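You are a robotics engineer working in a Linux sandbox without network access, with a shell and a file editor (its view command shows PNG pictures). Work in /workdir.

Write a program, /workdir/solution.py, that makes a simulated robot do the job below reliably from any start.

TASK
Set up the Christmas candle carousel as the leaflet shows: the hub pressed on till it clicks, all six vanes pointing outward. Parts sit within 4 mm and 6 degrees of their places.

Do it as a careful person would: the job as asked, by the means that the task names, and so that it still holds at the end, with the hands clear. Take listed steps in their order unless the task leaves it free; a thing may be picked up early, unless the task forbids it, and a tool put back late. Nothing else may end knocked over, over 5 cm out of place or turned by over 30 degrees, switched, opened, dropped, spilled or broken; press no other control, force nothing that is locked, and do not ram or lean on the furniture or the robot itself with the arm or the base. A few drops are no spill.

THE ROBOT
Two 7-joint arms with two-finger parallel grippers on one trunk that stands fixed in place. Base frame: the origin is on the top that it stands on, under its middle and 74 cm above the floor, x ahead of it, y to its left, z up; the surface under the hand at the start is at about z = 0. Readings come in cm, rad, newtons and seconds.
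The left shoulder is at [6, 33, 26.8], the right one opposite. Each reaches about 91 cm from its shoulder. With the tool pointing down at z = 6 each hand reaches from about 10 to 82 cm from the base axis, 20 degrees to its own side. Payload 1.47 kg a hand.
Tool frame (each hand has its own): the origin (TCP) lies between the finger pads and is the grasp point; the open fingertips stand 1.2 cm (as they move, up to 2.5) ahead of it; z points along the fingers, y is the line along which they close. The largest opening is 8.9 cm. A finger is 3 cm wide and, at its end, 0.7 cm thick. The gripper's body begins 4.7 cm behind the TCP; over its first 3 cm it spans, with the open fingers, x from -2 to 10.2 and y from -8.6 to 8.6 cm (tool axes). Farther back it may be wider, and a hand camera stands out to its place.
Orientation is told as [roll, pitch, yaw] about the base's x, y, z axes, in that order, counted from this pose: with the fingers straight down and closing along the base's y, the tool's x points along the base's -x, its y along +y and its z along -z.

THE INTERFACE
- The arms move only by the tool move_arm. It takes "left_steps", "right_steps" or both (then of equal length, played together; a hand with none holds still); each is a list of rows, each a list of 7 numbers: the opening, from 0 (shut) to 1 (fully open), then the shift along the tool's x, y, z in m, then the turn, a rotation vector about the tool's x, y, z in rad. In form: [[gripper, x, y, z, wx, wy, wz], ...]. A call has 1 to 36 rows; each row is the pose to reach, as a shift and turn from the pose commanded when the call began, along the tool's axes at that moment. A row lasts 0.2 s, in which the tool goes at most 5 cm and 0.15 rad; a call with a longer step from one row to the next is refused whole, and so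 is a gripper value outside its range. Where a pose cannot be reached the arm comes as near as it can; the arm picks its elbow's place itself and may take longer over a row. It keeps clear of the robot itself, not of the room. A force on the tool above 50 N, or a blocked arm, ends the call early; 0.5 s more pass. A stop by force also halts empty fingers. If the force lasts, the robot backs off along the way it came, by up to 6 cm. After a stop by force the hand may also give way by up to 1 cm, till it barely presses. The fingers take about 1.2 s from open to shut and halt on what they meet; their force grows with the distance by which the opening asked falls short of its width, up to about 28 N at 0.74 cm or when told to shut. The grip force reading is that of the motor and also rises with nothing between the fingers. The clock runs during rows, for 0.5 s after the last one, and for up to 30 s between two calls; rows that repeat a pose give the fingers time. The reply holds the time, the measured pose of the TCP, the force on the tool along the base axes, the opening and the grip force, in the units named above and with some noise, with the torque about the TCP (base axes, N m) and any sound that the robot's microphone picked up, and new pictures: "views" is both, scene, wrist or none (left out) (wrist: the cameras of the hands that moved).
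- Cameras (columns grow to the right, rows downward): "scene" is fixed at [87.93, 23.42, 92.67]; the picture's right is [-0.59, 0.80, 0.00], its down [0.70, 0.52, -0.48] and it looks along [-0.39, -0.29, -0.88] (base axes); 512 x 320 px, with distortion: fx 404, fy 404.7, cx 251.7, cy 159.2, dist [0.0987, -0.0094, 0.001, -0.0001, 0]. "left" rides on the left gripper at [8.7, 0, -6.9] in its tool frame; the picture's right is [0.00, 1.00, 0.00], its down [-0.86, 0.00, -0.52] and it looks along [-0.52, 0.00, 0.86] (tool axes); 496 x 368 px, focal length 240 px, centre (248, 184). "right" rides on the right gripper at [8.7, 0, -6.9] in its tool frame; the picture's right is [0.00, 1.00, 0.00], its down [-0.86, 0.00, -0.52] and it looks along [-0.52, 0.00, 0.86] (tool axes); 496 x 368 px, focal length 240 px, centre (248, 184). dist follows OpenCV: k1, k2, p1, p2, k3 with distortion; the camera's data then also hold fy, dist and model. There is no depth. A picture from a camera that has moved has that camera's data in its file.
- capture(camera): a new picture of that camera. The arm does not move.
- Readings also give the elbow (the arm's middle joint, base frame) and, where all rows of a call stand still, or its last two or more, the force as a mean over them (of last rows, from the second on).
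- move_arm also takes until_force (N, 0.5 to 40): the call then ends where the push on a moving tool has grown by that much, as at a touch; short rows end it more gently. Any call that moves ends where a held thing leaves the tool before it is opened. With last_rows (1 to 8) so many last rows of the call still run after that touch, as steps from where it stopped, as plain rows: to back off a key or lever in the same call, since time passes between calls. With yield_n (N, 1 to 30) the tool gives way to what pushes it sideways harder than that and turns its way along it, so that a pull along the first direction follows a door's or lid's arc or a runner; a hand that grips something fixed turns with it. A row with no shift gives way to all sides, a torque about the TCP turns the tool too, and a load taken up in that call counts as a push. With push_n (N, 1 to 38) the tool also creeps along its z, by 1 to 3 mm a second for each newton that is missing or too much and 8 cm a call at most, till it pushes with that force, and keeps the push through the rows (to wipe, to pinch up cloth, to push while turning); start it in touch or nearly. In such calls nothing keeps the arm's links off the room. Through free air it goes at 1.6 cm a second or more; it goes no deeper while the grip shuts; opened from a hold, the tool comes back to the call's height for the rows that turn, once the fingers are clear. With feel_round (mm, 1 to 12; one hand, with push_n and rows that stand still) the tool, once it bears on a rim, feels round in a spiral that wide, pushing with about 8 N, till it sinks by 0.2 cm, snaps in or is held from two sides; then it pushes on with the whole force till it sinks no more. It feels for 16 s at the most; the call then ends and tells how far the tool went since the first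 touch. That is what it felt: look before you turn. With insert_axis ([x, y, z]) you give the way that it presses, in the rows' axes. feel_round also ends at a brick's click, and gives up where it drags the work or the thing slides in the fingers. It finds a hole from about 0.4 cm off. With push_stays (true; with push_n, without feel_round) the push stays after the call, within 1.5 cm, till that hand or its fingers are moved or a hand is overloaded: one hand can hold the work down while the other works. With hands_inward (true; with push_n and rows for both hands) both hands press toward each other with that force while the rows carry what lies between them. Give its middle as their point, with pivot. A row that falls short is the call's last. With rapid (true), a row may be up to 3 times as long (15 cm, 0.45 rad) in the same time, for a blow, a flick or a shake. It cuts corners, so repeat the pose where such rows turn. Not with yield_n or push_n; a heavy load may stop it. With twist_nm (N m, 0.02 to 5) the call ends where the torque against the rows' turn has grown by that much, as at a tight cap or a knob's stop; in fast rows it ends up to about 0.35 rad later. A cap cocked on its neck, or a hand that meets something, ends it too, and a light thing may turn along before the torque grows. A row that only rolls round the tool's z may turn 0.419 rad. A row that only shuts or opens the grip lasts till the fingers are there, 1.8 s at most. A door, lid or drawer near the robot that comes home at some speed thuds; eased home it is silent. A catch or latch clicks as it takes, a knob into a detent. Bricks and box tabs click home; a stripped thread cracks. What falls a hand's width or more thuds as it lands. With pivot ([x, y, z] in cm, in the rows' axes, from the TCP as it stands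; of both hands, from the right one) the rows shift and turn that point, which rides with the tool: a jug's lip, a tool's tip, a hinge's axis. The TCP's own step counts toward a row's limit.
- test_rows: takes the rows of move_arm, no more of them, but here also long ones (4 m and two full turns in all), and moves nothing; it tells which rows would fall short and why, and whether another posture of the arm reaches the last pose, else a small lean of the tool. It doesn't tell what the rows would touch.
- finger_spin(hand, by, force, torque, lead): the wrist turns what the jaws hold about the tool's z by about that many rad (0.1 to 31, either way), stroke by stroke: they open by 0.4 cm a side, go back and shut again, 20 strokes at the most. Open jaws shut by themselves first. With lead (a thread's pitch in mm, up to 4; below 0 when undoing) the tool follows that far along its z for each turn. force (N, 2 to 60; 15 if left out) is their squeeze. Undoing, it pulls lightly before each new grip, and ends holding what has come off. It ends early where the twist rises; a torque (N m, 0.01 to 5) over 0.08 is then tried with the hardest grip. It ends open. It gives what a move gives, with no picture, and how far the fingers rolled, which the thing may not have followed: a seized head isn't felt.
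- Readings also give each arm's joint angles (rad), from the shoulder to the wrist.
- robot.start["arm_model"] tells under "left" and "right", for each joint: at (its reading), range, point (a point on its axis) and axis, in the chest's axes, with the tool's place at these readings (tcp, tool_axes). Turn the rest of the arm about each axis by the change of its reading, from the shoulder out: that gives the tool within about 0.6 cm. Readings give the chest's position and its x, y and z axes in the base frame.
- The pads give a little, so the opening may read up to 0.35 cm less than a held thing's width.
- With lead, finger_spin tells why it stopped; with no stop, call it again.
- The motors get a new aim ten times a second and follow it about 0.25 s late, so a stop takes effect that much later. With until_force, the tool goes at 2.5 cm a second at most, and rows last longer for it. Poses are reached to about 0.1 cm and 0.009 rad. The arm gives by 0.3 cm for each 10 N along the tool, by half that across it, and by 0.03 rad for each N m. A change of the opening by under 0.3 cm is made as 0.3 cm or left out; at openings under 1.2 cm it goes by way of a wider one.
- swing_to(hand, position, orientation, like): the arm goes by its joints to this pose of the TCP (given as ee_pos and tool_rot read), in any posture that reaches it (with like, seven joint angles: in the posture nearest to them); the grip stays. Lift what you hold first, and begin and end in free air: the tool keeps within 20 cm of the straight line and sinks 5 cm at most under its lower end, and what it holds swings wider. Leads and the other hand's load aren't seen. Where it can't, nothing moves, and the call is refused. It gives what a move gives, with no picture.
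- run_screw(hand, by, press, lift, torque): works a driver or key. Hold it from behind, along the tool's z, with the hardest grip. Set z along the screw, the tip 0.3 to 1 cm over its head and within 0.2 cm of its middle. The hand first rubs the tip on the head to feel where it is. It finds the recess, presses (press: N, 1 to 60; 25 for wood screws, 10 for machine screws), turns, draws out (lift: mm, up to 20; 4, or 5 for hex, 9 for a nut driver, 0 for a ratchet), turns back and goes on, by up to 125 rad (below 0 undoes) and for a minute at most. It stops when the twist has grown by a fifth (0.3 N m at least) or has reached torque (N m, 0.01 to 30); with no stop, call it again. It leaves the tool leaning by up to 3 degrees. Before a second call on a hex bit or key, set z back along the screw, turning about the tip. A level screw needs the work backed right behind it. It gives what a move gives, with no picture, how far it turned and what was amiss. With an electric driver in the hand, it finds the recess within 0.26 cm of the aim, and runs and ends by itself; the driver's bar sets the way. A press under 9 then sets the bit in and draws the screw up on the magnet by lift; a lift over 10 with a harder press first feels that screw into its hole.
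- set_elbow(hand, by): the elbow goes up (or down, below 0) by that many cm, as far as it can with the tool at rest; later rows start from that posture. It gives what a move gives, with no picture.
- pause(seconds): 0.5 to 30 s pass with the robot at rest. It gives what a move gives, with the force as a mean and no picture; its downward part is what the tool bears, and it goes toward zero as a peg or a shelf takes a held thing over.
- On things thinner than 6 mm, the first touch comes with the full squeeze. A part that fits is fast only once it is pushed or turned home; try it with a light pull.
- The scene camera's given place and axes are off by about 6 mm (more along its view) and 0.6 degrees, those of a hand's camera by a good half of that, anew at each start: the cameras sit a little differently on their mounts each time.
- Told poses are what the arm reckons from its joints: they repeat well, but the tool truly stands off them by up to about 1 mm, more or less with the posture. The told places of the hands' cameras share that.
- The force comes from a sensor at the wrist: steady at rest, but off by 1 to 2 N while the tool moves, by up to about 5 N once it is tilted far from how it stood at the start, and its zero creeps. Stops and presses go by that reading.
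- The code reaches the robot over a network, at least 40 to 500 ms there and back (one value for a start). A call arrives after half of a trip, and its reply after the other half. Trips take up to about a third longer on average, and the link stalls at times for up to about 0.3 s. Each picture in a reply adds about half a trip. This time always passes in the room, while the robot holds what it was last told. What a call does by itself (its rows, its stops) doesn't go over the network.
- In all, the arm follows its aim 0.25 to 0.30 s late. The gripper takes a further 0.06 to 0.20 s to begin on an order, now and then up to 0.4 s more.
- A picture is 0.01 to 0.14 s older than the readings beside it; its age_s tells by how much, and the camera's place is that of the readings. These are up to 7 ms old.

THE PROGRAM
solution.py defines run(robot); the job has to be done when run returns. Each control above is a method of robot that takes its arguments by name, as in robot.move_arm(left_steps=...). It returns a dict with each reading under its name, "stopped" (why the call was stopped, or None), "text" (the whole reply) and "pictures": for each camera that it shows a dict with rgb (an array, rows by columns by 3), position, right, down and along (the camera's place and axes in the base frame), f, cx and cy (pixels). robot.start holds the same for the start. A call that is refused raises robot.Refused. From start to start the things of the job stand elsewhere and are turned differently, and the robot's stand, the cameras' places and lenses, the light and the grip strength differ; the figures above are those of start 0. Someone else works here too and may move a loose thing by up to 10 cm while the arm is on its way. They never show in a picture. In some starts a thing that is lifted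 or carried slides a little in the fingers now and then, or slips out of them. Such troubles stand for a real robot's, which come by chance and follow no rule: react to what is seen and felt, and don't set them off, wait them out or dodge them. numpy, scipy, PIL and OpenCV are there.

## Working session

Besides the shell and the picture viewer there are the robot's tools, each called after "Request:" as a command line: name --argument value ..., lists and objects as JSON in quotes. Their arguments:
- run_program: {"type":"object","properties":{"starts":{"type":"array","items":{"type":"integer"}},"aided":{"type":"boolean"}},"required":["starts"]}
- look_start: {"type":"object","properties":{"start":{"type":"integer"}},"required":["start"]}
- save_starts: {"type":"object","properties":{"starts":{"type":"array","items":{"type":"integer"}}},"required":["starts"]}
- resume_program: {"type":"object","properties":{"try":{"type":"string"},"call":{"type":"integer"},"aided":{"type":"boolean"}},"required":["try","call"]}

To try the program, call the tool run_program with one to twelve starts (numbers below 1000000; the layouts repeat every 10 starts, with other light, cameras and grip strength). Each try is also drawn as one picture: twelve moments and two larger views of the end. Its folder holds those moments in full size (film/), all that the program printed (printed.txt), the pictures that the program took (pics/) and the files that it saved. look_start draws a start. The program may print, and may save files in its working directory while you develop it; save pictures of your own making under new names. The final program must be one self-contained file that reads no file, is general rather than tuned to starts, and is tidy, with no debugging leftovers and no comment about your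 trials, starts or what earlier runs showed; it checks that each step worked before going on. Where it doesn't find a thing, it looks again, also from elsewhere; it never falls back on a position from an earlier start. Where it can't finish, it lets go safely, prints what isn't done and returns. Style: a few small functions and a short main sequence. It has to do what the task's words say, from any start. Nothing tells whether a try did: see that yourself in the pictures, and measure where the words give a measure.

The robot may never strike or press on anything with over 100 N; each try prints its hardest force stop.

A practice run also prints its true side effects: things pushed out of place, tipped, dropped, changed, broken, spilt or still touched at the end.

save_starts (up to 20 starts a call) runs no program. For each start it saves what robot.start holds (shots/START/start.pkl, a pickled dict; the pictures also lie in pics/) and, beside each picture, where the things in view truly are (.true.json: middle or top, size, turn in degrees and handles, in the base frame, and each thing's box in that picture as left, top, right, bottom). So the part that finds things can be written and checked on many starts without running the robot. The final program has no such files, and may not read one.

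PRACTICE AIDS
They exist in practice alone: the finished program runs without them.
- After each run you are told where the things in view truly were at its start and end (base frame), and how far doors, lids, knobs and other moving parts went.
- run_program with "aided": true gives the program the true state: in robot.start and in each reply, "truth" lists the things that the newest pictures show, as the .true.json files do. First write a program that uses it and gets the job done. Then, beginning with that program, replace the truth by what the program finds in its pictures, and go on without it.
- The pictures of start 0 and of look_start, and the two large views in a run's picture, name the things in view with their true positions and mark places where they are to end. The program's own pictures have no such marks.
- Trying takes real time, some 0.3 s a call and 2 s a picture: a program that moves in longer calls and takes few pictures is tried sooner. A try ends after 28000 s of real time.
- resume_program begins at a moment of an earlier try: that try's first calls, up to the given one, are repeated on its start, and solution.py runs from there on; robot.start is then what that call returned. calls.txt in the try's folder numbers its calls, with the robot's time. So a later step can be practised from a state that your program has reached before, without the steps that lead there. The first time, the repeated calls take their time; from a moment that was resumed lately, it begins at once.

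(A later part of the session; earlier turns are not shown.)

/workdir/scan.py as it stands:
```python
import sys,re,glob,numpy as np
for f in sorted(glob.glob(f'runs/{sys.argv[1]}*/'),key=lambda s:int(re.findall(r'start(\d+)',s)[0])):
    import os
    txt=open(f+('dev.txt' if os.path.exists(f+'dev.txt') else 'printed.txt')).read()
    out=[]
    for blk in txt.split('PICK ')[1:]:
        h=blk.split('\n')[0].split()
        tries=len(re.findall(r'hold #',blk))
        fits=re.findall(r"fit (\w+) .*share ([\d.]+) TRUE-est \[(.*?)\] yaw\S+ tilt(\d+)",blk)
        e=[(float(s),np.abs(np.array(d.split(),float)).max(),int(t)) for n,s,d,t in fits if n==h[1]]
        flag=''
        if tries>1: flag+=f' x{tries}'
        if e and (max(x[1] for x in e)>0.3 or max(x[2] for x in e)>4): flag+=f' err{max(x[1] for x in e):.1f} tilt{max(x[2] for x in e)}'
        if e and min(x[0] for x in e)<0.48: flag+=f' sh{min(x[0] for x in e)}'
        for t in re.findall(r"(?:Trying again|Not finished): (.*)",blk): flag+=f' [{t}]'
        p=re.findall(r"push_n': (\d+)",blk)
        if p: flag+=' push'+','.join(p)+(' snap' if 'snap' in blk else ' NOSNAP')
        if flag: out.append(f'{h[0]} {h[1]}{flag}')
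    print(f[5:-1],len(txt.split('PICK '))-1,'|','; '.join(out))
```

Request:
run_program --starts '[20,26,4,25,27,28,29,30,31,32,33,34]' --aided true

```text
start 20: the program ran to its end; ended at 791 s after 338 calls; force stops 0; side effects: none; picture: runs/015_start20/film.png
truly, at the start (base frame, cm): white turntable middle [39.3, 21.7, 10.0], turned 90.0 degrees; wooden fir tree middle [53.8, 4.5, 4.3], turned 90.0 degrees; wooden fir tree middle [53.8, 11.5, 4.3], turned 90.0 degrees; turned pillar middle [36.8, 4.5, 8.7], turned 90.0 degrees; turned pillar middle [36.8, 11.0, 8.7], turned 90.0 degrees; red cross beam middle [60.8, 15.5, 1.7], turned 90.0 degrees; short ivory candle middle [45.3, 3.0, 4.6], turned 90.0 degrees; short ivory candle middle [46.5, 7.5, 4.6], turned 90.0 degrees; short ivory candle middle [45.3, 12.0, 4.6], turned 90.0 degrees; short ivory candle middle [46.5, 16.5, 4.6], turned 90.0 degrees; wooden vane middle [58.3, -35.1, 4.0], turned -90.0 degrees; wooden vane middle [48.3, -35.1, 4.0], turned -90.0 degrees; wooden vane middle [38.3, -35.1, 4.0], turned -90.0 degrees; wooden vane middle [58.3, -48.1, 4.0], turned -90.0 degrees; wooden vane middle [48.3, -48.1, 4.0], turned -90.0 degrees; wooden vane middle [38.3, -48.1, 4.0], turned -90.0 degrees
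truly, at the end (base frame, cm): white turntable middle [46.8, -13.5, 11.9], turned 90.0 degrees; wooden fir tree middle [50.4, -13.5, 8.4], turned -176.0 degrees; wooden fir tree middle [43.3, -13.6, 8.4], turned 30.0 degrees; turned pillar middle [46.8, -21.0, 10.4], turned -33.0 degrees; turned pillar middle [46.8, -6.0, 10.4], turned 120.0 degrees; red cross beam middle [46.8, -13.6, 16.9], turned 90.0 degrees; short ivory candle middle [53.3, -20.1, 6.6], turned 10.0 degrees; short ivory candle middle [53.3, -7.1, 6.6], turned 150.0 degrees; short ivory candle middle [40.4, -7.0, 6.6], turned 57.0 degrees; short ivory candle middle [40.3, -20.0, 6.6], turned 60.0 degrees; wooden vane middle [53.5, -9.6, 21.1], turned 30.0 degrees; wooden vane middle [46.8, -5.8, 21.1], turned 90.0 degrees; wooden vane middle [40.1, -9.7, 21.1], turned 150.0 degrees; wooden vane middle [53.6, -17.4, 21.1], turned -30.0 degrees; wooden vane middle [40.1, -17.5, 21.1], turned -150.0 degrees; wooden vane middle [46.9, -21.3, 21.1], turned -90.0 degrees
#46 Trying again: the tree has moved
#217 Trying again: stopped in row 5 (left hand): the held thing left the tool; the commanded pose is now the measured one
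#246 The hub has clicked.
#337 The carousel is set up.
#338 cpu 53.169074349

start 26: the program ran to its end; ended at 1039 s after 376 calls; force stops 0; side effects: none; picture: runs/015_start26/film.png
truly, at the start (base frame, cm): white turntable middle [39.3, 21.7, 10.0], turned 90.0 degrees; wooden fir tree middle [53.8, 4.5, 4.3], turned 90.0 degrees; wooden fir tree middle [53.8, 11.5, 4.3], turned 90.0 degrees; turned pillar middle [36.8, 4.5, 8.7], turned 90.0 degrees; turned pillar middle [36.8, 11.0, 8.7], turned 90.0 degrees; red cross beam middle [60.8, 15.5, 1.7], turned 90.0 degrees; short ivory candle middle [45.3, 3.0, 4.6], turned 90.0 degrees; short ivory candle middle [46.5, 7.5, 4.6], turned 90.0 degrees; short ivory candle middle [45.3, 12.0, 4.6], turned 90.0 degrees; short ivory candle middle [46.5, 16.5, 4.6], turned 90.0 degrees; wooden vane middle [58.3, -35.1, 4.0], turned -90.0 degrees; wooden vane middle [48.3, -35.1, 4.0], turned -90.0 degrees; wooden vane middle [38.3, -35.1, 4.0], turned -90.0 degrees; wooden vane middle [58.3, -48.1, 4.0], turned -90.0 degrees; wooden vane middle [48.3, -48.1, 4.0], turned -90.0 degrees; wooden vane middle [38.3, -48.1, 4.0], turned -90.0 degrees
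truly, at the end (base frame, cm): white turntable middle [46.8, -13.5, 11.9], turned 91.0 degrees; wooden fir tree middle [50.3, -13.5, 8.4], turned -179.0 degrees; wooden fir tree middle [43.2, -13.6, 8.4], turned -180.0 degrees; turned pillar middle [46.7, -21.0, 10.4], turned -31.0 degrees; turned pillar middle [46.8, -6.0, 10.4], turned 119.0 degrees; red cross beam middle [46.8, -13.6, 16.9], turned 90.0 degrees; short ivory candle middle [53.2, -20.0, 6.6], turned -1.0 degrees; short ivory candle middle [53.3, -7.0, 6.6], turned 148.0 degrees; short ivory candle middle [40.3, -7.0, 6.6], turned 59.0 degrees; short ivory candle middle [40.2, -20.0, 6.6], turned 59.0 degrees; wooden vane middle [53.5, -9.6, 21.1], turned 30.0 degrees; wooden vane middle [46.8, -5.8, 21.1], turned 90.0 degrees; wooden vane middle [40.1, -9.6, 21.1], turned 150.0 degrees; wooden vane middle [53.5, -17.4, 21.1], turned -30.0 degrees; wooden vane middle [40.1, -17.4, 21.1], turned -150.0 degrees; wooden vane middle [46.8, -21.3, 21.1], turned -90.0 degrees
#140 Trying again: the left arm does not reach
#284 The hub has clicked.
#375 The carousel is set up.
#376 cpu 57.825357859

start 4: the program ran to its end; ended at 791 s after 303 calls; force stops 0; side effects: none; picture: runs/015_start4/film.png
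truly, at the start (base frame, cm): white turntable middle [39.3, 21.7, 10.0], turned 90.0 degrees; wooden fir tree middle [53.8, 4.5, 4.3], turned 90.0 degrees; wooden fir tree middle [53.8, 11.5, 4.3], turned 90.0 degrees; turned pillar middle [36.8, 4.5, 8.7], turned 90.0 degrees; turned pillar middle [36.8, 11.0, 8.7], turned 90.0 degrees; red cross beam middle [60.8, 15.5, 1.7], turned 90.0 degrees; short ivory candle middle [45.3, 3.0, 4.6], turned 90.0 degrees; short ivory candle middle [46.5, 7.5, 4.6], turned 90.0 degrees; short ivory candle middle [45.3, 12.0, 4.6], turned 90.0 degrees; short ivory candle middle [46.5, 16.5, 4.6], turned 90.0 degrees; wooden vane middle [58.3, -35.1, 4.0], turned -90.0 degrees; wooden vane middle [48.3, -35.1, 4.0], turned -90.0 degrees; wooden vane middle [38.3, -35.1, 4.0], turned -90.0 degrees; wooden vane middle [58.3, -48.1, 4.0], turned -90.0 degrees; wooden vane middle [48.3, -48.1, 4.0], turned -90.0 degrees; wooden vane middle [38.3, -48.1, 4.0], turned -90.0 degrees
truly, at the end (base frame, cm): white turntable middle [46.8, -13.5, 11.9], turned 91.0 degrees; wooden fir tree middle [50.4, -13.5, 8.4], turned -180.0 degrees; wooden fir tree middle [43.3, -13.5, 8.4], turned -179.0 degrees; turned pillar middle [46.8, -21.0, 10.4], turned 60.0 degrees; turned pillar middle [46.9, -6.0, 10.4], turned 90.0 degrees; red cross beam middle [46.8, -13.5, 16.9], turned 90.0 degrees; short ivory candle middle [53.3, -20.0, 6.6], turned 0.0 degrees; short ivory candle middle [53.4, -7.0, 6.6], turned 148.0 degrees; short ivory candle middle [40.3, -7.0, 6.6], turned 60.0 degrees; short ivory candle middle [40.3, -20.0, 6.6], turned 60.0 degrees; wooden vane middle [53.5, -9.6, 21.1], turned 31.0 degrees; wooden vane middle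 [46.8, -5.8, 21.1], turned 91.0 degrees; wooden vane middle [40.1, -9.7, 21.1], turned 151.0 degrees; wooden vane middle [53.6, -17.3, 21.1], turned -29.0 degrees; wooden vane middle [40.2, -17.5, 21.1], turned -149.0 degrees; wooden vane middle [46.9, -21.3, 21.1], turned -89.0 degrees
#185 Trying again: the hub has moved
#212 The hub has clicked.
#302 The carousel is set up.
#303 cpu 56.781366295

start 25: the program ran to its end; ended at 701 s after 300 calls; force stops 0; side effects: none; picture: runs/015_start25/film.png
truly, at the start (base frame, cm): white turntable middle [39.3, 21.7, 10.0], turned 90.0 degrees; wooden fir tree middle [53.8, 4.5, 4.3], turned 90.0 degrees; wooden fir tree middle [53.8, 11.5, 4.3], turned 90.0 degrees; turned pillar middle [36.8, 4.5, 8.7], turned 90.0 degrees; turned pillar middle [36.8, 11.0, 8.7], turned 90.0 degrees; red cross beam middle [60.8, 15.5, 1.7], turned 90.0 degrees; short ivory candle middle [45.3, 3.0, 4.6], turned 90.0 degrees; short ivory candle middle [46.5, 7.5, 4.6], turned 90.0 degrees; short ivory candle middle [45.3, 12.0, 4.6], turned 90.0 degrees; short ivory candle middle [46.5, 16.5, 4.6], turned 90.0 degrees; wooden vane middle [58.3, -35.1, 4.0], turned -90.0 degrees; wooden vane middle [48.3, -35.1, 4.0], turned -90.0 degrees; wooden vane middle [38.3, -35.1, 4.0], turned -90.0 degrees; wooden vane middle [58.3, -48.1, 4.0], turned -90.0 degrees; wooden vane middle [48.3, -48.1, 4.0], turned -90.0 degrees; wooden vane middle [38.3, -48.1, 4.0], turned -90.0 degrees
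truly, at the end (base frame, cm): white turntable middle [46.9, -13.5, 11.9], turned 90.0 degrees; wooden fir tree middle [50.5, -13.5, 8.4], turned -180.0 degrees; wooden fir tree middle [43.3, -13.5, 8.4], turned -180.0 degrees; turned pillar middle [46.9, -21.0, 10.4], turned 60.0 degrees; turned pillar middle [46.9, -6.0, 10.4], turned 102.0 degrees; red cross beam middle [46.9, -13.5, 16.9], turned 90.0 degrees; short ivory candle middle [53.4, -20.0, 6.6], turned 0.0 degrees; short ivory candle middle [53.4, -7.0, 6.6], turned 149.0 degrees; short ivory candle middle [40.4, -7.0, 6.6], turned 60.0 degrees; short ivory candle middle [40.4, -20.0, 6.6], turned 60.0 degrees; wooden vane middle [53.5, -9.5, 21.1], turned 31.0 degrees; wooden vane middle [46.8, -5.8, 21.1], turned 91.0 degrees; wooden vane middle [40.1, -9.7, 21.1], turned 151.0 degrees; wooden vane middle [53.7, -17.3, 21.1], turned -29.0 degrees; wooden vane middle [40.3, -17.5, 21.1], turned -149.0 degrees; wooden vane middle [47.1, -21.3, 21.1], turned -89.0 degrees
#207 The hub has clicked.
#299 The carousel is set up.
#300 cpu 61.117936352

start 27: the program ran to its end; ended at 982 s after 362 calls; force stops 0; side effects: none; picture: runs/015_start27/film.png
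truly, at the start (base frame, cm): white turntable middle [39.3, 21.7, 10.0], turned 90.0 degrees; wooden fir tree middle [53.8, 4.5, 4.3], turned 90.0 degrees; wooden fir tree middle [53.8, 11.5, 4.3], turned 90.0 degrees; turned pillar middle [36.8, 4.5, 8.7], turned 90.0 degrees; turned pillar middle [36.8, 11.0, 8.7], turned 90.0 degrees; red cross beam middle [60.8, 15.5, 1.7], turned 90.0 degrees; short ivory candle middle [45.3, 3.0, 4.6], turned 90.0 degrees; short ivory candle middle [46.5, 7.5, 4.6], turned 90.0 degrees; short ivory candle middle [45.3, 12.0, 4.6], turned 90.0 degrees; short ivory candle middle [46.5, 16.5, 4.6], turned 90.0 degrees; wooden vane middle [58.3, -35.1, 4.0], turned -90.0 degrees; wooden vane middle [48.3, -35.1, 4.0], turned -90.0 degrees; wooden vane middle [38.3, -35.1, 4.0], turned -90.0 degrees; wooden vane middle [58.3, -48.1, 4.0], turned -90.0 degrees; wooden vane middle [48.3, -48.1, 4.0], turned -90.0 degrees; wooden vane middle [38.3, -48.1, 4.0], turned -90.0 degrees
truly, at the end (base frame, cm): white turntable middle [46.9, -13.5, 11.9], turned 92.0 degrees; wooden fir tree middle [50.4, -13.4, 8.4], turned -178.0 degrees; wooden fir tree middle [43.3, -13.7, 8.4], turned -178.0 degrees; turned pillar middle [46.8, -6.0, 10.4], turned 120.0 degrees; turned pillar middle [46.8, -21.0, 10.4], turned -60.0 degrees; red cross beam middle [46.8, -13.5, 16.9], turned 90.0 degrees; short ivory candle middle [40.3, -20.0, 6.6], turned 90.0 degrees; short ivory candle middle [53.4, -20.0, 6.6], turned -1.0 degrees; short ivory candle middle [53.3, -7.1, 6.6], turned 150.0 degrees; short ivory candle middle [40.4, -7.0, 6.6], turned 60.0 degrees; wooden vane middle [47.0, -5.8, 21.1], turned 89.0 degrees; wooden vane middle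 [48.3, -35.1, 4.0], turned -90.0 degrees; wooden vane middle [40.2, -9.5, 21.1], turned 149.0 degrees; wooden vane middle [46.7, -21.3, 21.1], turned -91.0 degrees; wooden vane middle [53.6, -9.8, 21.1], turned 29.0 degrees; wooden vane middle [40.1, -17.3, 21.1], turned -151.0 degrees
#30 Trying again: the turntable has moved
#55 Trying again: the tree has moved
#98 Trying again: the pillar has moved
#139 Trying again: the beam has moved
#165 Trying again: the candle has moved
#241 Trying again: the hub has moved
#267 The hub has clicked.
#271 Trying again: the vane has moved
#361 Not finished: there is no room to take a vane. Still to be fitted: 1 x vane.
#362 cpu 59.557795722

start 28: the program ran to its end; ended at 1288 s after 470 calls; force stops 0; side effects: none; picture: runs/015_start28/film.png
truly, at the start (base frame, cm): white turntable middle [39.3, 21.7, 10.0], turned 90.0 degrees; wooden fir tree middle [53.8, 4.5, 4.3], turned 90.0 degrees; wooden fir tree middle [53.8, 11.5, 4.3], turned 90.0 degrees; turned pillar middle [36.8, 4.5, 8.7], turned 90.0 degrees; turned pillar middle [36.8, 11.0, 8.7], turned 90.0 degrees; red cross beam middle [60.8, 15.5, 1.7], turned 90.0 degrees; short ivory candle middle [45.3, 3.0, 4.6], turned 90.0 degrees; short ivory candle middle [46.5, 7.5, 4.6], turned 90.0 degrees; short ivory candle middle [45.3, 12.0, 4.6], turned 90.0 degrees; short ivory candle middle [46.5, 16.5, 4.6], turned 90.0 degrees; wooden vane middle [58.3, -35.1, 4.0], turned -90.0 degrees; wooden vane middle [48.3, -35.1, 4.0], turned -90.0 degrees; wooden vane middle [38.3, -35.1, 4.0], turned -90.0 degrees; wooden vane middle [58.3, -48.1, 4.0], turned -90.0 degrees; wooden vane middle [48.3, -48.1, 4.0], turned -90.0 degrees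; wooden vane middle [38.3, -48.1, 4.0], turned -90.0 degrees
truly, at the end (base frame, cm): white turntable middle [46.9, -13.6, 11.9], turned 91.0 degrees; wooden fir tree middle [50.5, -13.5, 8.4], turned -178.0 degrees; wooden fir tree middle [43.3, -13.6, 8.4], turned 179.0 degrees; turned pillar middle [46.9, -6.0, 10.4], turned 120.0 degrees; turned pillar middle [46.8, -21.0, 10.4], turned 30.0 degrees; red cross beam middle [46.9, -13.5, 16.9], turned 90.0 degrees; short ivory candle middle [40.3, -20.0, 6.6], turned 90.0 degrees; short ivory candle middle [53.4, -20.1, 6.6], turned -31.0 degrees; short ivory candle middle [53.4, -7.1, 6.6], turned 149.0 degrees; short ivory candle middle [40.4, -7.0, 6.6], turned 60.0 degrees; wooden vane middle [47.0, -5.8, 21.1], turned 89.0 degrees; wooden vane middle [48.3, -35.1, 4.0], turned -90.0 degrees; wooden vane middle [40.2, -9.6, 21.1], turned 149.0 degrees; wooden vane middle [46.8, -21.3, 21.1], turned -91.0 degrees; wooden vane middle [53.6, -9.8, 21.1], turned 29.0 degrees; wooden vane middle [40.1, -17.4, 21.1], turned -151.0 degrees
#37 Trying again: INJECT stuck
#75 Trying again: INJECT stuck
#132 Trying again: INJECT stuck
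#185 Trying again: INJECT stuck
#225 Trying again: INJECT stuck
#313 Trying again: INJECT stuck
#346 The hub has clicked.
#357 Trying again: INJECT stuck
#469 Not finished: there is no room to take a vane. Still to be fitted: 1 x vane.
#470 cpu 71.504185201

start 29: the program ran to its end; ended at 857 s after 367 calls; force stops 0; side effects: none; picture: runs/015_start29/film.png
truly, at the start (base frame, cm): white turntable middle [44.3, 21.7, 10.0], turned 90.0 degrees; wooden fir tree middle [58.8, 4.5, 4.3], turned 90.0 degrees; wooden fir tree middle [58.8, 11.5, 4.3], turned 90.0 degrees; turned pillar middle [41.8, 4.5, 8.7], turned 90.0 degrees; turned pillar middle [41.8, 11.0, 8.7], turned 90.0 degrees; red cross beam middle [65.8, 15.5, 1.7], turned 90.0 degrees; short ivory candle middle [50.3, 3.0, 4.6], turned 90.0 degrees; short ivory candle middle [51.5, 7.5, 4.6], turned 90.0 degrees; short ivory candle middle [50.3, 12.0, 4.6], turned 90.0 degrees; short ivory candle middle [51.5, 16.5, 4.6], turned 90.0 degrees; wooden vane middle [63.3, -35.1, 4.0], turned -90.0 degrees; wooden vane middle [53.3, -35.1, 4.0], turned -90.0 degrees; wooden vane middle [43.3, -35.1, 4.0], turned -90.0 degrees; wooden vane middle [63.3, -48.1, 4.0], turned -90.0 degrees; wooden vane middle [53.3, -48.1, 4.0], turned -90.0 degrees; wooden vane middle [43.3, -48.1, 4.0], turned -90.0 degrees
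truly, at the end (base frame, cm): white turntable middle [51.8, -13.5, 11.9], turned 90.0 degrees; wooden fir tree middle [55.4, -13.5, 8.4], turned -180.0 degrees; wooden fir tree middle [48.3, -13.5, 8.4], turned 178.0 degrees; turned pillar middle [51.8, -21.0, 10.4], turned 32.0 degrees; turned pillar middle [51.8, -6.0, 10.4], turned 120.0 degrees; red cross beam middle [51.8, -13.5, 16.9], turned 90.0 degrees; short ivory candle middle [58.3, -20.0, 6.6], turned 0.0 degrees; short ivory candle middle [58.3, -7.0, 6.6], turned 119.0 degrees; short ivory candle middle [45.4, -7.0, 6.6], turned 58.0 degrees; short ivory candle middle [45.4, -20.0, 6.6], turned 60.0 degrees; wooden vane middle [51.9, -5.8, 21.1], turned 90.0 degrees; wooden vane middle [51.8, -21.4, 21.0], turned -90.0 degrees; wooden vane middle [45.1, -9.6, 21.1], turned 150.0 degrees; wooden vane middle [45.1, -17.3, 21.1], turned -150.0 degrees; wooden vane middle [58.5, -17.4, 21.1], turned -30.0 degrees; wooden vane middle [58.5, -9.7, 21.1], turned 30.0 degrees
#115 Trying again: INJECT drop
#208 Trying again: INJECT drop
#237 The hub has clicked.
#247 Trying again: INJECT drop
#319 Trying again: the vane has moved
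#329 Trying again: the vane has moved
#366 The carousel is set up.
#367 cpu 56.963404142

start 30: the program ran to its end; ended at 724 s after 308 calls; force stops 0; side effects: none; picture: runs/015_start30/film.png
truly, at the start (base frame, cm): white turntable middle [39.3, 21.7, 10.0], turned 90.0 degrees; wooden fir tree middle [53.8, 4.5, 4.3], turned 90.0 degrees; wooden fir tree middle [53.8, 11.5, 4.3], turned 90.0 degrees; turned pillar middle [36.8, 4.5, 8.7], turned 90.0 degrees; turned pillar middle [36.8, 11.0, 8.7], turned 90.0 degrees; red cross beam middle [60.8, 15.5, 1.7], turned 90.0 degrees; short ivory candle middle [45.3, 3.0, 4.6], turned 90.0 degrees; short ivory candle middle [46.5, 7.5, 4.6], turned 90.0 degrees; short ivory candle middle [45.3, 12.0, 4.6], turned 90.0 degrees; short ivory candle middle [46.5, 16.5, 4.6], turned 90.0 degrees; wooden vane middle [58.3, -35.1, 4.0], turned -90.0 degrees; wooden vane middle [48.3, -35.1, 4.0], turned -90.0 degrees; wooden vane middle [38.3, -35.1, 4.0], turned -90.0 degrees; wooden vane middle [58.3, -48.1, 4.0], turned -90.0 degrees; wooden vane middle [48.3, -48.1, 4.0], turned -90.0 degrees; wooden vane middle [38.3, -48.1, 4.0], turned -90.0 degrees
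truly, at the end (base frame, cm): white turntable middle [46.9, -13.5, 11.9], turned 91.0 degrees; wooden fir tree middle [50.4, -13.5, 8.4], turned 171.0 degrees; wooden fir tree middle [43.3, -13.6, 8.4], turned 180.0 degrees; turned pillar middle [46.8, -21.0, 10.4], turned 33.0 degrees; turned pillar middle [46.8, -6.0, 10.4], turned 90.0 degrees; red cross beam middle [46.8, -13.5, 16.9], turned 90.0 degrees; short ivory candle middle [53.3, -20.0, 6.6], turned 0.0 degrees; short ivory candle middle [53.3, -7.1, 6.6], turned 150.0 degrees; short ivory candle middle [40.3, -7.0, 6.6], turned 60.0 degrees; short ivory candle middle [40.3, -20.0, 6.6], turned 60.0 degrees; wooden vane middle [53.4, -9.5, 21.1], turned 32.0 degrees; wooden vane middle [46.6, -5.8, 21.1], turned 92.0 degrees; wooden vane middle [40.0, -9.9, 21.1], turned 152.0 degrees; wooden vane middle [53.7, -17.2, 21.1], turned -28.0 degrees; wooden vane middle [40.3, -17.6, 21.1], turned -148.0 degrees; wooden vane middle [47.1, -21.3, 21.1], turned -88.0 degrees
#208 The hub has clicked.
#307 The carousel is set up.
#308 cpu 58.73058488

start 31: the program ran to its end; ended at 744 s after 301 calls; force stops 0; side effects: none; picture: runs/015_start31/film.png
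truly, at the start (base frame, cm): white turntable middle [44.3, 21.7, 10.0], turned 90.0 degrees; wooden fir tree middle [58.8, 4.5, 4.3], turned 90.0 degrees; wooden fir tree middle [58.8, 11.5, 4.3], turned 90.0 degrees; turned pillar middle [41.8, 4.5, 8.7], turned 90.0 degrees; turned pillar middle [41.8, 11.0, 8.7], turned 90.0 degrees; red cross beam middle [65.8, 15.5, 1.7], turned 90.0 degrees; short ivory candle middle [50.3, 3.0, 4.6], turned 90.0 degrees; short ivory candle middle [51.5, 7.5, 4.6], turned 90.0 degrees; short ivory candle middle [50.3, 12.0, 4.6], turned 90.0 degrees; short ivory candle middle [51.5, 16.5, 4.6], turned 90.0 degrees; wooden vane middle [63.3, -35.1, 4.0], turned -90.0 degrees; wooden vane middle [53.3, -35.1, 4.0], turned -90.0 degrees; wooden vane middle [43.3, -35.1, 4.0], turned -90.0 degrees; wooden vane middle [63.3, -48.1, 4.0], turned -90.0 degrees; wooden vane middle [53.3, -48.1, 4.0], turned -90.0 degrees; wooden vane middle [43.3, -48.1, 4.0], turned -90.0 degrees
truly, at the end (base frame, cm): white turntable middle [51.8, -13.5, 11.9], turned 92.0 degrees; wooden fir tree middle [55.4, -13.4, 8.4], turned -179.0 degrees; wooden fir tree middle [48.3, -13.7, 8.4], turned -179.0 degrees; turned pillar middle [51.8, -21.0, 10.4], turned 30.0 degrees; turned pillar middle [51.8, -6.0, 10.4], turned 90.0 degrees; red cross beam middle [51.8, -13.5, 16.9], turned 90.0 degrees; short ivory candle middle [58.3, -20.1, 6.6], turned 0.0 degrees; short ivory candle middle [58.3, -7.0, 6.6], turned 120.0 degrees; short ivory candle middle [45.3, -7.0, 6.6], turned 60.0 degrees; short ivory candle middle [45.3, -20.1, 6.6], turned 60.0 degrees; wooden vane middle [58.4, -9.5, 21.1], turned 32.0 degrees; wooden vane middle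 [51.6, -5.8, 21.1], turned 92.0 degrees; wooden vane middle [45.0, -9.9, 21.1], turned 152.0 degrees; wooden vane middle [58.6, -17.2, 21.1], turned -28.0 degrees; wooden vane middle [45.2, -17.6, 21.1], turned -148.0 degrees; wooden vane middle [52.1, -21.3, 21.1], turned -88.0 degrees
#201 The hub has clicked.
#300 The carousel is set up.
#301 cpu 53.685527499

start 32: the program ran to its end; ended at 805 s after 297 calls; force stops 0; side effects: none; picture: runs/015_start32/film.png
truly, at the start (base frame, cm): white turntable middle [39.3, 21.7, 10.0], turned 90.0 degrees; wooden fir tree middle [53.8, 4.5, 4.3], turned 90.0 degrees; wooden fir tree middle [53.8, 11.5, 4.3], turned 90.0 degrees; turned pillar middle [36.8, 4.5, 8.7], turned 90.0 degrees; turned pillar middle [36.8, 11.0, 8.7], turned 90.0 degrees; red cross beam middle [60.8, 15.5, 1.7], turned 90.0 degrees; short ivory candle middle [45.3, 3.0, 4.6], turned 90.0 degrees; short ivory candle middle [46.5, 7.5, 4.6], turned 90.0 degrees; short ivory candle middle [45.3, 12.0, 4.6], turned 90.0 degrees; short ivory candle middle [46.5, 16.5, 4.6], turned 90.0 degrees; wooden vane middle [58.3, -35.1, 4.0], turned -90.0 degrees; wooden vane middle [48.3, -35.1, 4.0], turned -90.0 degrees; wooden vane middle [38.3, -35.1, 4.0], turned -90.0 degrees; wooden vane middle [58.3, -48.1, 4.0], turned -90.0 degrees; wooden vane middle [48.3, -48.1, 4.0], turned -90.0 degrees; wooden vane middle [38.3, -48.1, 4.0], turned -90.0 degrees
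truly, at the end (base frame, cm): white turntable middle [46.9, -13.5, 11.9], turned 91.0 degrees; wooden fir tree middle [50.4, -13.5, 8.4], turned -180.0 degrees; wooden fir tree middle [43.3, -13.6, 8.4], turned -180.0 degrees; turned pillar middle [46.8, -21.0, 10.4], turned 30.0 degrees; turned pillar middle [46.9, -6.0, 10.4], turned 120.0 degrees; red cross beam middle [46.9, -13.6, 16.9], turned 90.0 degrees; short ivory candle middle [53.4, -20.0, 6.6], turned 15.0 degrees; short ivory candle middle [53.4, -7.0, 6.6], turned 149.0 degrees; short ivory candle middle [40.4, -7.0, 6.6], turned 60.0 degrees; short ivory candle middle [40.4, -20.0, 6.6], turned 60.0 degrees; wooden vane middle [53.5, -9.6, 21.1], turned 30.0 degrees; wooden vane middle [46.8, -5.8, 21.1], turned 90.0 degrees; wooden vane middle [40.1, -9.7, 21.1], turned 150.0 degrees; wooden vane middle [53.6, -17.4, 21.1], turned -30.0 degrees; wooden vane middle [40.2, -17.4, 21.1], turned -150.0 degrees; wooden vane middle [46.9, -21.3, 21.1], turned -90.0 degrees
#206 The hub has clicked.
#296 The carousel is set up.
#297 cpu 63.861589382

start 33: the program ran to its end; ended at 714 s after 296 calls; force stops 0; side effects: none; picture: runs/015_start33/film.png
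truly, at the start (base frame, cm): white turntable middle [39.3, 21.7, 10.0], turned 90.0 degrees; wooden fir tree middle [53.8, 4.5, 4.3], turned 90.0 degrees; wooden fir tree middle [53.8, 11.5, 4.3], turned 90.0 degrees; turned pillar middle [36.8, 4.5, 8.7], turned 90.0 degrees; turned pillar middle [36.8, 11.0, 8.7], turned 90.0 degrees; red cross beam middle [60.8, 15.5, 1.7], turned 90.0 degrees; short ivory candle middle [45.3, 3.0, 4.6], turned 90.0 degrees; short ivory candle middle [46.5, 7.5, 4.6], turned 90.0 degrees; short ivory candle middle [45.3, 12.0, 4.6], turned 90.0 degrees; short ivory candle middle [46.5, 16.5, 4.6], turned 90.0 degrees; wooden vane middle [58.3, -35.1, 4.0], turned -90.0 degrees; wooden vane middle [48.3, -35.1, 4.0], turned -90.0 degrees; wooden vane middle [38.3, -35.1, 4.0], turned -90.0 degrees; wooden vane middle [58.3, -48.1, 4.0], turned -90.0 degrees; wooden vane middle [48.3, -48.1, 4.0], turned -90.0 degrees; wooden vane middle [38.3, -48.1, 4.0], turned -90.0 degrees
truly, at the end (base frame, cm): white turntable middle [46.8, -13.5, 11.9], turned 91.0 degrees; wooden fir tree middle [50.4, -13.5, 8.4], turned 180.0 degrees; wooden fir tree middle [43.2, -13.5, 8.4], turned -179.0 degrees; turned pillar middle [46.8, -21.0, 10.4], turned -30.0 degrees; turned pillar middle [46.8, -6.0, 10.4], turned 90.0 degrees; red cross beam middle [46.7, -13.5, 16.9], turned 90.0 degrees; short ivory candle middle [53.3, -20.0, 6.6], turned 0.0 degrees; short ivory candle middle [53.3, -7.0, 6.6], turned 150.0 degrees; short ivory candle middle [40.3, -20.0, 6.6], turned 60.0 degrees; wooden vane middle [53.5, -9.6, 21.1], turned 31.0 degrees; wooden vane middle [46.7, -5.8, 21.1], turned 91.0 degrees; wooden vane middle [40.0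, -9.7, 21.1], turned 151.0 degrees; wooden vane middle [53.6, -17.3, 21.1], turned -29.0 degrees; wooden vane middle [40.1, -17.5, 21.1], turned -149.0 degrees; wooden vane middle [46.9, -21.3, 21.1], turned -89.0 degrees; green vane hub middle [46.8, -13.5, 20.9], turned 31.0 degrees
#202 The hub has clicked.
#295 The carousel is set up.
#296 cpu 56.698682176

start 34: the program ran to its end; ended at 816 s after 298 calls; force stops 0; side effects: none; picture: runs/015_start34/film.png
truly, at the start (base frame, cm): white turntable middle [39.3, 21.7, 10.0], turned 90.0 degrees; wooden fir tree middle [53.8, 4.5, 4.3], turned 90.0 degrees; wooden fir tree middle [53.8, 11.5, 4.3], turned 90.0 degrees; turned pillar middle [36.8, 4.5, 8.7], turned 90.0 degrees; turned pillar middle [36.8, 11.0, 8.7], turned 90.0 degrees; red cross beam middle [60.8, 15.5, 1.7], turned 90.0 degrees; short ivory candle middle [45.3, 3.0, 4.6], turned 90.0 degrees; short ivory candle middle [46.5, 7.5, 4.6], turned 90.0 degrees; short ivory candle middle [45.3, 12.0, 4.6], turned 90.0 degrees; short ivory candle middle [46.5, 16.5, 4.6], turned 90.0 degrees; wooden vane middle [58.3, -35.1, 4.0], turned -90.0 degrees; wooden vane middle [48.3, -35.1, 4.0], turned -90.0 degrees; wooden vane middle [38.3, -35.1, 4.0], turned -90.0 degrees; wooden vane middle [58.3, -48.1, 4.0], turned -90.0 degrees; wooden vane middle [48.3, -48.1, 4.0], turned -90.0 degrees; wooden vane middle [38.3, -48.1, 4.0], turned -90.0 degrees
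truly, at the end (base frame, cm): white turntable middle [46.8, -13.5, 11.9], turned 89.0 degrees; wooden fir tree middle [50.5, -13.6, 8.4], turned -178.0 degrees; wooden fir tree middle [43.3, -13.4, 8.4], turned 179.0 degrees; turned pillar middle [46.8, -21.0, 10.4], turned 30.0 degrees; turned pillar middle [46.8, -6.0, 10.4], turned 120.0 degrees; red cross beam middle [46.8, -13.5, 16.9], turned 90.0 degrees; short ivory candle middle [53.3, -20.1, 6.6], turned 0.0 degrees; short ivory candle middle [53.3, -7.0, 6.6], turned 150.0 degrees; short ivory candle middle [40.3, -7.0, 6.6], turned 30.0 degrees; short ivory candle middle [40.3, -20.1, 6.6], turned 60.0 degrees; wooden vane middle [53.6, -9.7, 21.1], turned 30.0 degrees; wooden vane middle [46.9, -5.8, 21.1], turned 90.0 degrees; wooden vane middle [40.2, -9.6, 21.1], turned 150.0 degrees; wooden vane middle [53.6, -17.4, 21.1], turned -30.0 degrees; wooden vane middle [40.1, -17.4, 21.1], turned -150.0 degrees; wooden vane middle [46.8, -21.3, 21.1], turned -90.0 degrees
#200 The hub has clicked.
#297 The carousel is set up.
#298 cpu 55.701182936
```

```bash
cd /workdir && python3 scan.py 015 | cut -c1-520; f(){ awk "/PICK #/{n=substr(\$2,2)+0; p=(n>=$2 && n<=$3)} p" runs/015_start$1/dev.txt | sed 's/el\[.*j7 [-0-9.]*//; s/stopped in row//' | cut -c1-230; echo; }; f 20 40 56; f 20 205 230; f 4 178 192
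```

```text
015_start4 18 | #182 hub [the hub has moved]; #192 hub push15,25 snap
015_start20 19 | #43 tree sh0.22 [the tree has moved]; #54 tree x2; #77 tree x2 err0.3 tilt4 sh0.37; #175 candle x2; #209 hub [stopped in row 5 (left hand): the held thing left the tool; the commanded pose is now the measured one]; #226 hub push15,25 snap; #262 vane err0.3 tilt3
015_start25 17 | #43 tree sh0.45; #59 tree x2; #188 hub push15 snap
015_start26 18 | #106 beam x5 err8.0 tilt15 sh0.03 [the left arm does not reach]; #264 hub push15,25 snap
015_start27 23 | #28 turntable err3.1 tilt0 sh0.08 [the turntable has moved]; #52 tree err1.3 tilt0 sh0.2 [the tree has moved]; #96 pillar err1.4 tilt0 sh0.27 [the pillar has moved]; #136 beam err5.2 tilt0 sh0.31 [the beam has moved]; #162 candle err1.2 tilt0 sh0.29 [the candle has moved]; #238 hub [the hub has moved]; #248 hub push15 snap; #268 vane err1.3 tilt0 sh0.21 [the vane has moved]; #278 vane x2; #346 vane [there is no room to take a vane. Still to be fitted: 1 x vane.]
015_start28 23 | #28 turntable [INJECT stuck]; #65 tree [INJECT stuck]; #123 pillar [INJECT stuck]; #176 beam [INJECT stuck]; #215 candle [INJECT stuck]; #304 hub [INJECT stuck]; #326 hub push15,25 snap; #347 vane [INJECT stuck]; #454 vane [there is no room to take a vane. Still to be fitted: 1 x vane.]
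015_start29 22 | #106 beam [INJECT drop]; #199 hub [INJECT drop]; #217 hub push15,25 snap; #238 vane [INJECT drop]; #316 vane err0.5 tilt20 sh0.39 [the vane has moved]; #326 vane err0.5 tilt20 sh0.39 [the vane has moved]; #336 vane err0.5 tilt20 sh0.28
015_start30 17 | #59 tree x2; #188 hub push15,25 snap; #225 vane x2
015_start31 17 | #182 hub push15 snap; #217 vane x2
015_start32 17 | #59 tree x2; #187 hub push15 snap
015_start33 17 | #183 hub push15 snap
015_start34 17 | #43 tree sh0.47; #59 tree sh0.45; #181 hub push15 snap; #245 vane x2
PICK #43 tree right [53.8   4.48  1.4 ] yaw90.0 tilt[0. 0.]
   #45 t135 r {'until_force': 8} [53.74, 3.99, 11.21] F[-0.6, 0.3, 0.3] g3.96  
  #46 fit tree [53.95  4.57  1.4 ] yaw90.0 tilt[0. 0.] moved[ 0.09 -0.15  0.  ] [0. 0. 0.] share 0.22 TRUE-est [-0.15 -0.07  0.  ] yaw90.0 tilt0
Trying again: the tree has moved
   #47 t138 r {'until_force': 8} [53.71, 3.97, 15.26] F[-0.6, 0.6, 0.0] g3.96  
  relocated #54 tree [53.78  4.45  1.4 ] yaw90.0 tilt[0. 0.] TRUE-est [0.02 0.05 0.  ] yaw90.0 tilt0
PICK #54 tree left [53.79 11.47  1.4 ] yaw60.0 tilt[0. 0.]
   #56 t161 l {'until_force': 8} [53.54, 11.01, 11.22] F[-0.4, 0.3, 1.3] g4.01  
  #57 fit tree [53.79 11.49  1.4 ] yaw60.0 tilt[0. 0.] moved[0.02 0.01 0.  ] [ 0.  0. -0.] share 0.66 TRUE-est [0.01 0.01 0.  ] yaw90.0 tilt0
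   #58 t162 l {'until_force': 6} [53.59, 11.01, 9.21] F[-0.4, 0.4, 1.2] g4.01  
   #59 t165 l {'until_force': 6} [53.53, 11.13, 5.22] F[-0.2, 0.5, 1.0] g4.01  
   #63 t178 l {'until_force': 8} [42.9, -13.61, 13.09] F[0.1, 0.2, 0.5] g2.35  
  #64 fit turntable [ 46.84 -13.57   3.13] yaw-179.8 tilt[ 0.2 -0. ] moved[-0.01 -0.   -0.02] [-0.1 -0.1 -0.1] share 0.78 TRUE-est [-0.06  0.07  0.07] yaw90.0 tilt0
  #64 fit tree [ 43.34 -13.64   9.28] yaw0.2 tilt[0.1 0.2] moved[ 0.   -0.04  0.02] [-0.3 -0.  -0.1] share 0.58 TRUE-est [-0.05  0.03 -0.08] yaw31.0 tilt0
  hold #64 [ 0.03 -0.02 -0.06] [ 0.3 -0.  -0. ] TRUE-est [-0.05  0.03 -0.08] yaw31.0 tilt0
   #66 t183 l {'until_force': 6} [42.84, -13.64, 9.93] F[-0.7, 0.3, 0.3] g2.35   12 (left hand): touch
   #69 t192 l {'until_force': 8} [42.79, -13.51, 13.09] F[0.3, 0.2, 0.6] g2.35  
  #70 fit turntable [ 46.85 -13.52   3.12] yaw-178.7 tilt[ 0.1 -0. ] moved[-0.02 -0.05 -0.01] [-0.   0.1  1.1] share 0.82 TRUE-est [-0.07  0.03  0.08] yaw92.0 tilt0
  #70 fit tree [ 43.24 -13.49   9.29] yaw0.2 tilt[-0.  -0.2] moved[-0.    0.02  0.01] [0. 0. 0.] share 0.60 TRUE-est [-0.04  0.01  0.01] yaw31.0 tilt0
  hold #70 [ 0.03 -0.   -0.07] [ 0.3 -0.  -0. ] TRUE-est [-0.04  0.01  0.01] yaw31.0 tilt0
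   #72 t198 l {'until_force': 6} [42.82, -13.68, 9.32] F[-0.3, 0.5, 1.4] g2.35   18 (left hand): touch
  release #72 at [ 43.27 -13.66   5.52] yaw1.2 tilt[-0.  -0.2]
  #75 fit tree [ 43.26 -13.66   5.52] yaw1.2 tilt[-0.1 -0. ] moved[-0.01  0.   -0.  ] [-0.2 -0.  -0. ] share 0.76 TRUE-est [ 0.04  0.06 -0.02] yaw32.0 tilt0
  inplace True tree off[-0.04 -0.05  0.06] [-0.  -0.1 -0.1]

PICK #209 hub left [52.81 22.48  1.  ] yaw149.9 tilt[0. 0.]
   #211 t522 l {'until_force': 8} [52.8, 22.51, 9.59] F[0.0, 0.2, 0.2] g8.88  
  #212 fit hub [52.78 22.48  1.  ] yaw150.1 tilt[0. 0.] moved[0.03 0.01 0.  ] [0.  0.  0.2] share 0.75
   #213 t524 l {'until_force': 6} [52.77, 22.5, 7.59] F[0.1, 0.1, 0.4] g8.88  
   #214 t526 l {'until_force': 6} [52.79, 22.43, 3.59] F[-0.1, 0.4, 0.2] g8.88  
   #217 t532 l {} [52.1, 18.6, 12.67] F[-0.5, 0.3, 0.5] g4.97   5 (left hand): the held thing left the tool; the commanded pose is now the measured one
Trying again:  5 (left hand): the held thing left the tool; the commanded pose is now the measured one
  release #218 at [52.03 18.65 10.03] yaw142.6 tilt[-0.2 -0. ]
  relocated #226 hub [52.91 22.5   1.  ] yaw150.1 tilt[0. 0.]
PICK #226 hub left [52.91 22.5   1.  ] yaw150.1 tilt[0. 0.]
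   #228 t551 l {'until_force': 8} [52.89, 22.53, 9.58] F[-0.2, 0.3, 0.2] g8.88  
  #229 fit hub [52.92 22.51  1.  ] yaw150.1 tilt[0. 0.] moved[ 0.   -0.01  0.  ] [ 0.  0. -0.] share 0.76
   #230 t553 l {'until_force': 6} [52.86, 22.49, 7.53] F[-0.4, 0.1, 0.4] g8.88  
   #231 t555 l {'until_force': 6} [52.87, 22.48, 3.62] F[-0.5, 0.0, 0.5] g8.88  
  #235 fit beam [ 46.75 -13.51  16.18] yaw89.9 tilt[0.1 0. ] moved[-0.02  0.08  0.  ] [-0.   0.  -0.1] share 0.82 TRUE-est [ 0.05 -0.09  0.02] yaw90.0 tilt0
  #235 fit hub [46.69 -7.53 23.52] yaw90.2 tilt[0.2 0.3] moved[-0.02  0.04  0.07] [-0.   0.4 -0.2] share 0.65
  hold #235 [ 0.03  0.04 -0.01] [0.  0.4 0.2]
   #237 t572 l {'until_force': 6} [46.83, -13.51, 21.78] F[-0.4, -0.1, 0.9] g7.61   23 (left hand): touch
  release #237 at [ 46.79 -13.56  19.19] yaw90.2 tilt[-0.   0.5]
  #240 fit hub [ 46.79 -13.6   19.15] yaw90.1 tilt[0.  1.2] moved[-0.04 -0.   -0.04] [ 0.1  0.7 -0.1] share 0.81
  inplace True hub off[-0.09 -0.03  0.17] [-0.1  1.2 -0.2]
   #243 t583 l {'until_force': 6} [46.83, -13.47, 25.23] F[-0.1, -0.2, 0.8] g0.0   20 (left hand): touch
   #244 t586 l {'push_n': 15} [46.91, -13.58, 25.21] F[-1.1, 0.7, 14.9] g0.0  
   #245 t588 l {'push_n': 25} [47.02, -13.71, 25.07] F[-1.3, 1.0, 24.6] g0.0  heard: snap
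The hub has clicked.

PICK #182 hub left [52.81 22.51  1.  ] yaw149.9 tilt[0. 0.]
   #184 t513 l {'until_force': 8} [52.88, 22.48, 9.47] F[0.1, 0.5, 0.7] g8.88  
  #185 fit hub [52.88 22.71  1.  ] yaw138.6 tilt[0. 0.] moved[ 0.04 -0.21  0.  ] [  0.    0.  -11.3] share 0.08
Trying again: the hub has moved
   #186 t516 l {'until_force': 8} [52.91, 22.44, 13.44] F[-0.3, 0.2, 0.4] g8.88  
  relocated #192 hub [58.71 21.21  1.  ] yaw151.5 tilt[0. 0.]
PICK #192 hub left [58.71 21.21  1.  ] yaw151.5 tilt[0. 0.]
   #194 t531 l {'until_force': 8} [58.69, 21.23, 9.59] F[-0.1, 0.2, 0.6] g8.88  
  #195 fit hub [58.75 21.18  1.  ] yaw151.6 tilt[0. 0.] moved[-0.04  0.    0.  ] [0.  0.  0.1] share 0.73
   #196 t533 l {'until_force': 6} [58.75, 21.23, 7.53] F[-0.3, 0.3, 0.6] g8.88  
   #197 t536 l {'until_force': 6} [58.74, 21.19, 3.54] F[-0.2, 0.2, 0.7] g8.88  
  #201 fit beam [ 46.78 -13.46  16.22] yaw89.9 tilt[-0.2  0.1] moved[ 0.   -0.01  0.  ] [ 0.  -0.   0.1] share 0.87 TRUE-est [ 0.02 -0.04 -0.02] yaw90.0 tilt0
  #201 fit hub [46.72 -7.53 23.51] yaw90.8 tilt[-0.1  0.2] moved[-0.02  0.01  0.06] [0.2 0.3 0. ] share 0.60
  hold #201 [-0.01  0.   -0.07] [-0.2  0.3 -0. ]
   #203 t553 l {'until_force': 6} [46.8, -13.5, 21.74] F[-0.3, 0.5, 1.4] g7.6   24 (left hand): touch
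  release #203 at [ 46.8  -13.5   19.21] yaw90.9 tilt[-0.1  0.2]
  #206 fit hub [ 46.81 -13.55  19.19] yaw90.7 tilt[0.2 0.9] moved[-0.04 -0.01 -0.02] [ 0.3  0.7 -0.3] share 0.83
  inplace True hub off[-0.09 -0.04  0.17] [ 0.4  0.9 -0.1]
   #209 t566 l {'until_force': 6} [46.84, -13.51, 25.22] F[-0.1, 0.5, 1.2] g0.0   20 (left hand): touch
   #210 t569 l {'push_n': 15} [46.93, -13.61, 25.18] F[-0.9, 1.1, 15.1] g0.0  
   #211 t572 l {'push_n': 25} [47.04, -13.74, 25.11] F[-1.4, 1.2, 25.3] g0.0  heard: snap
The hub has clicked.
```

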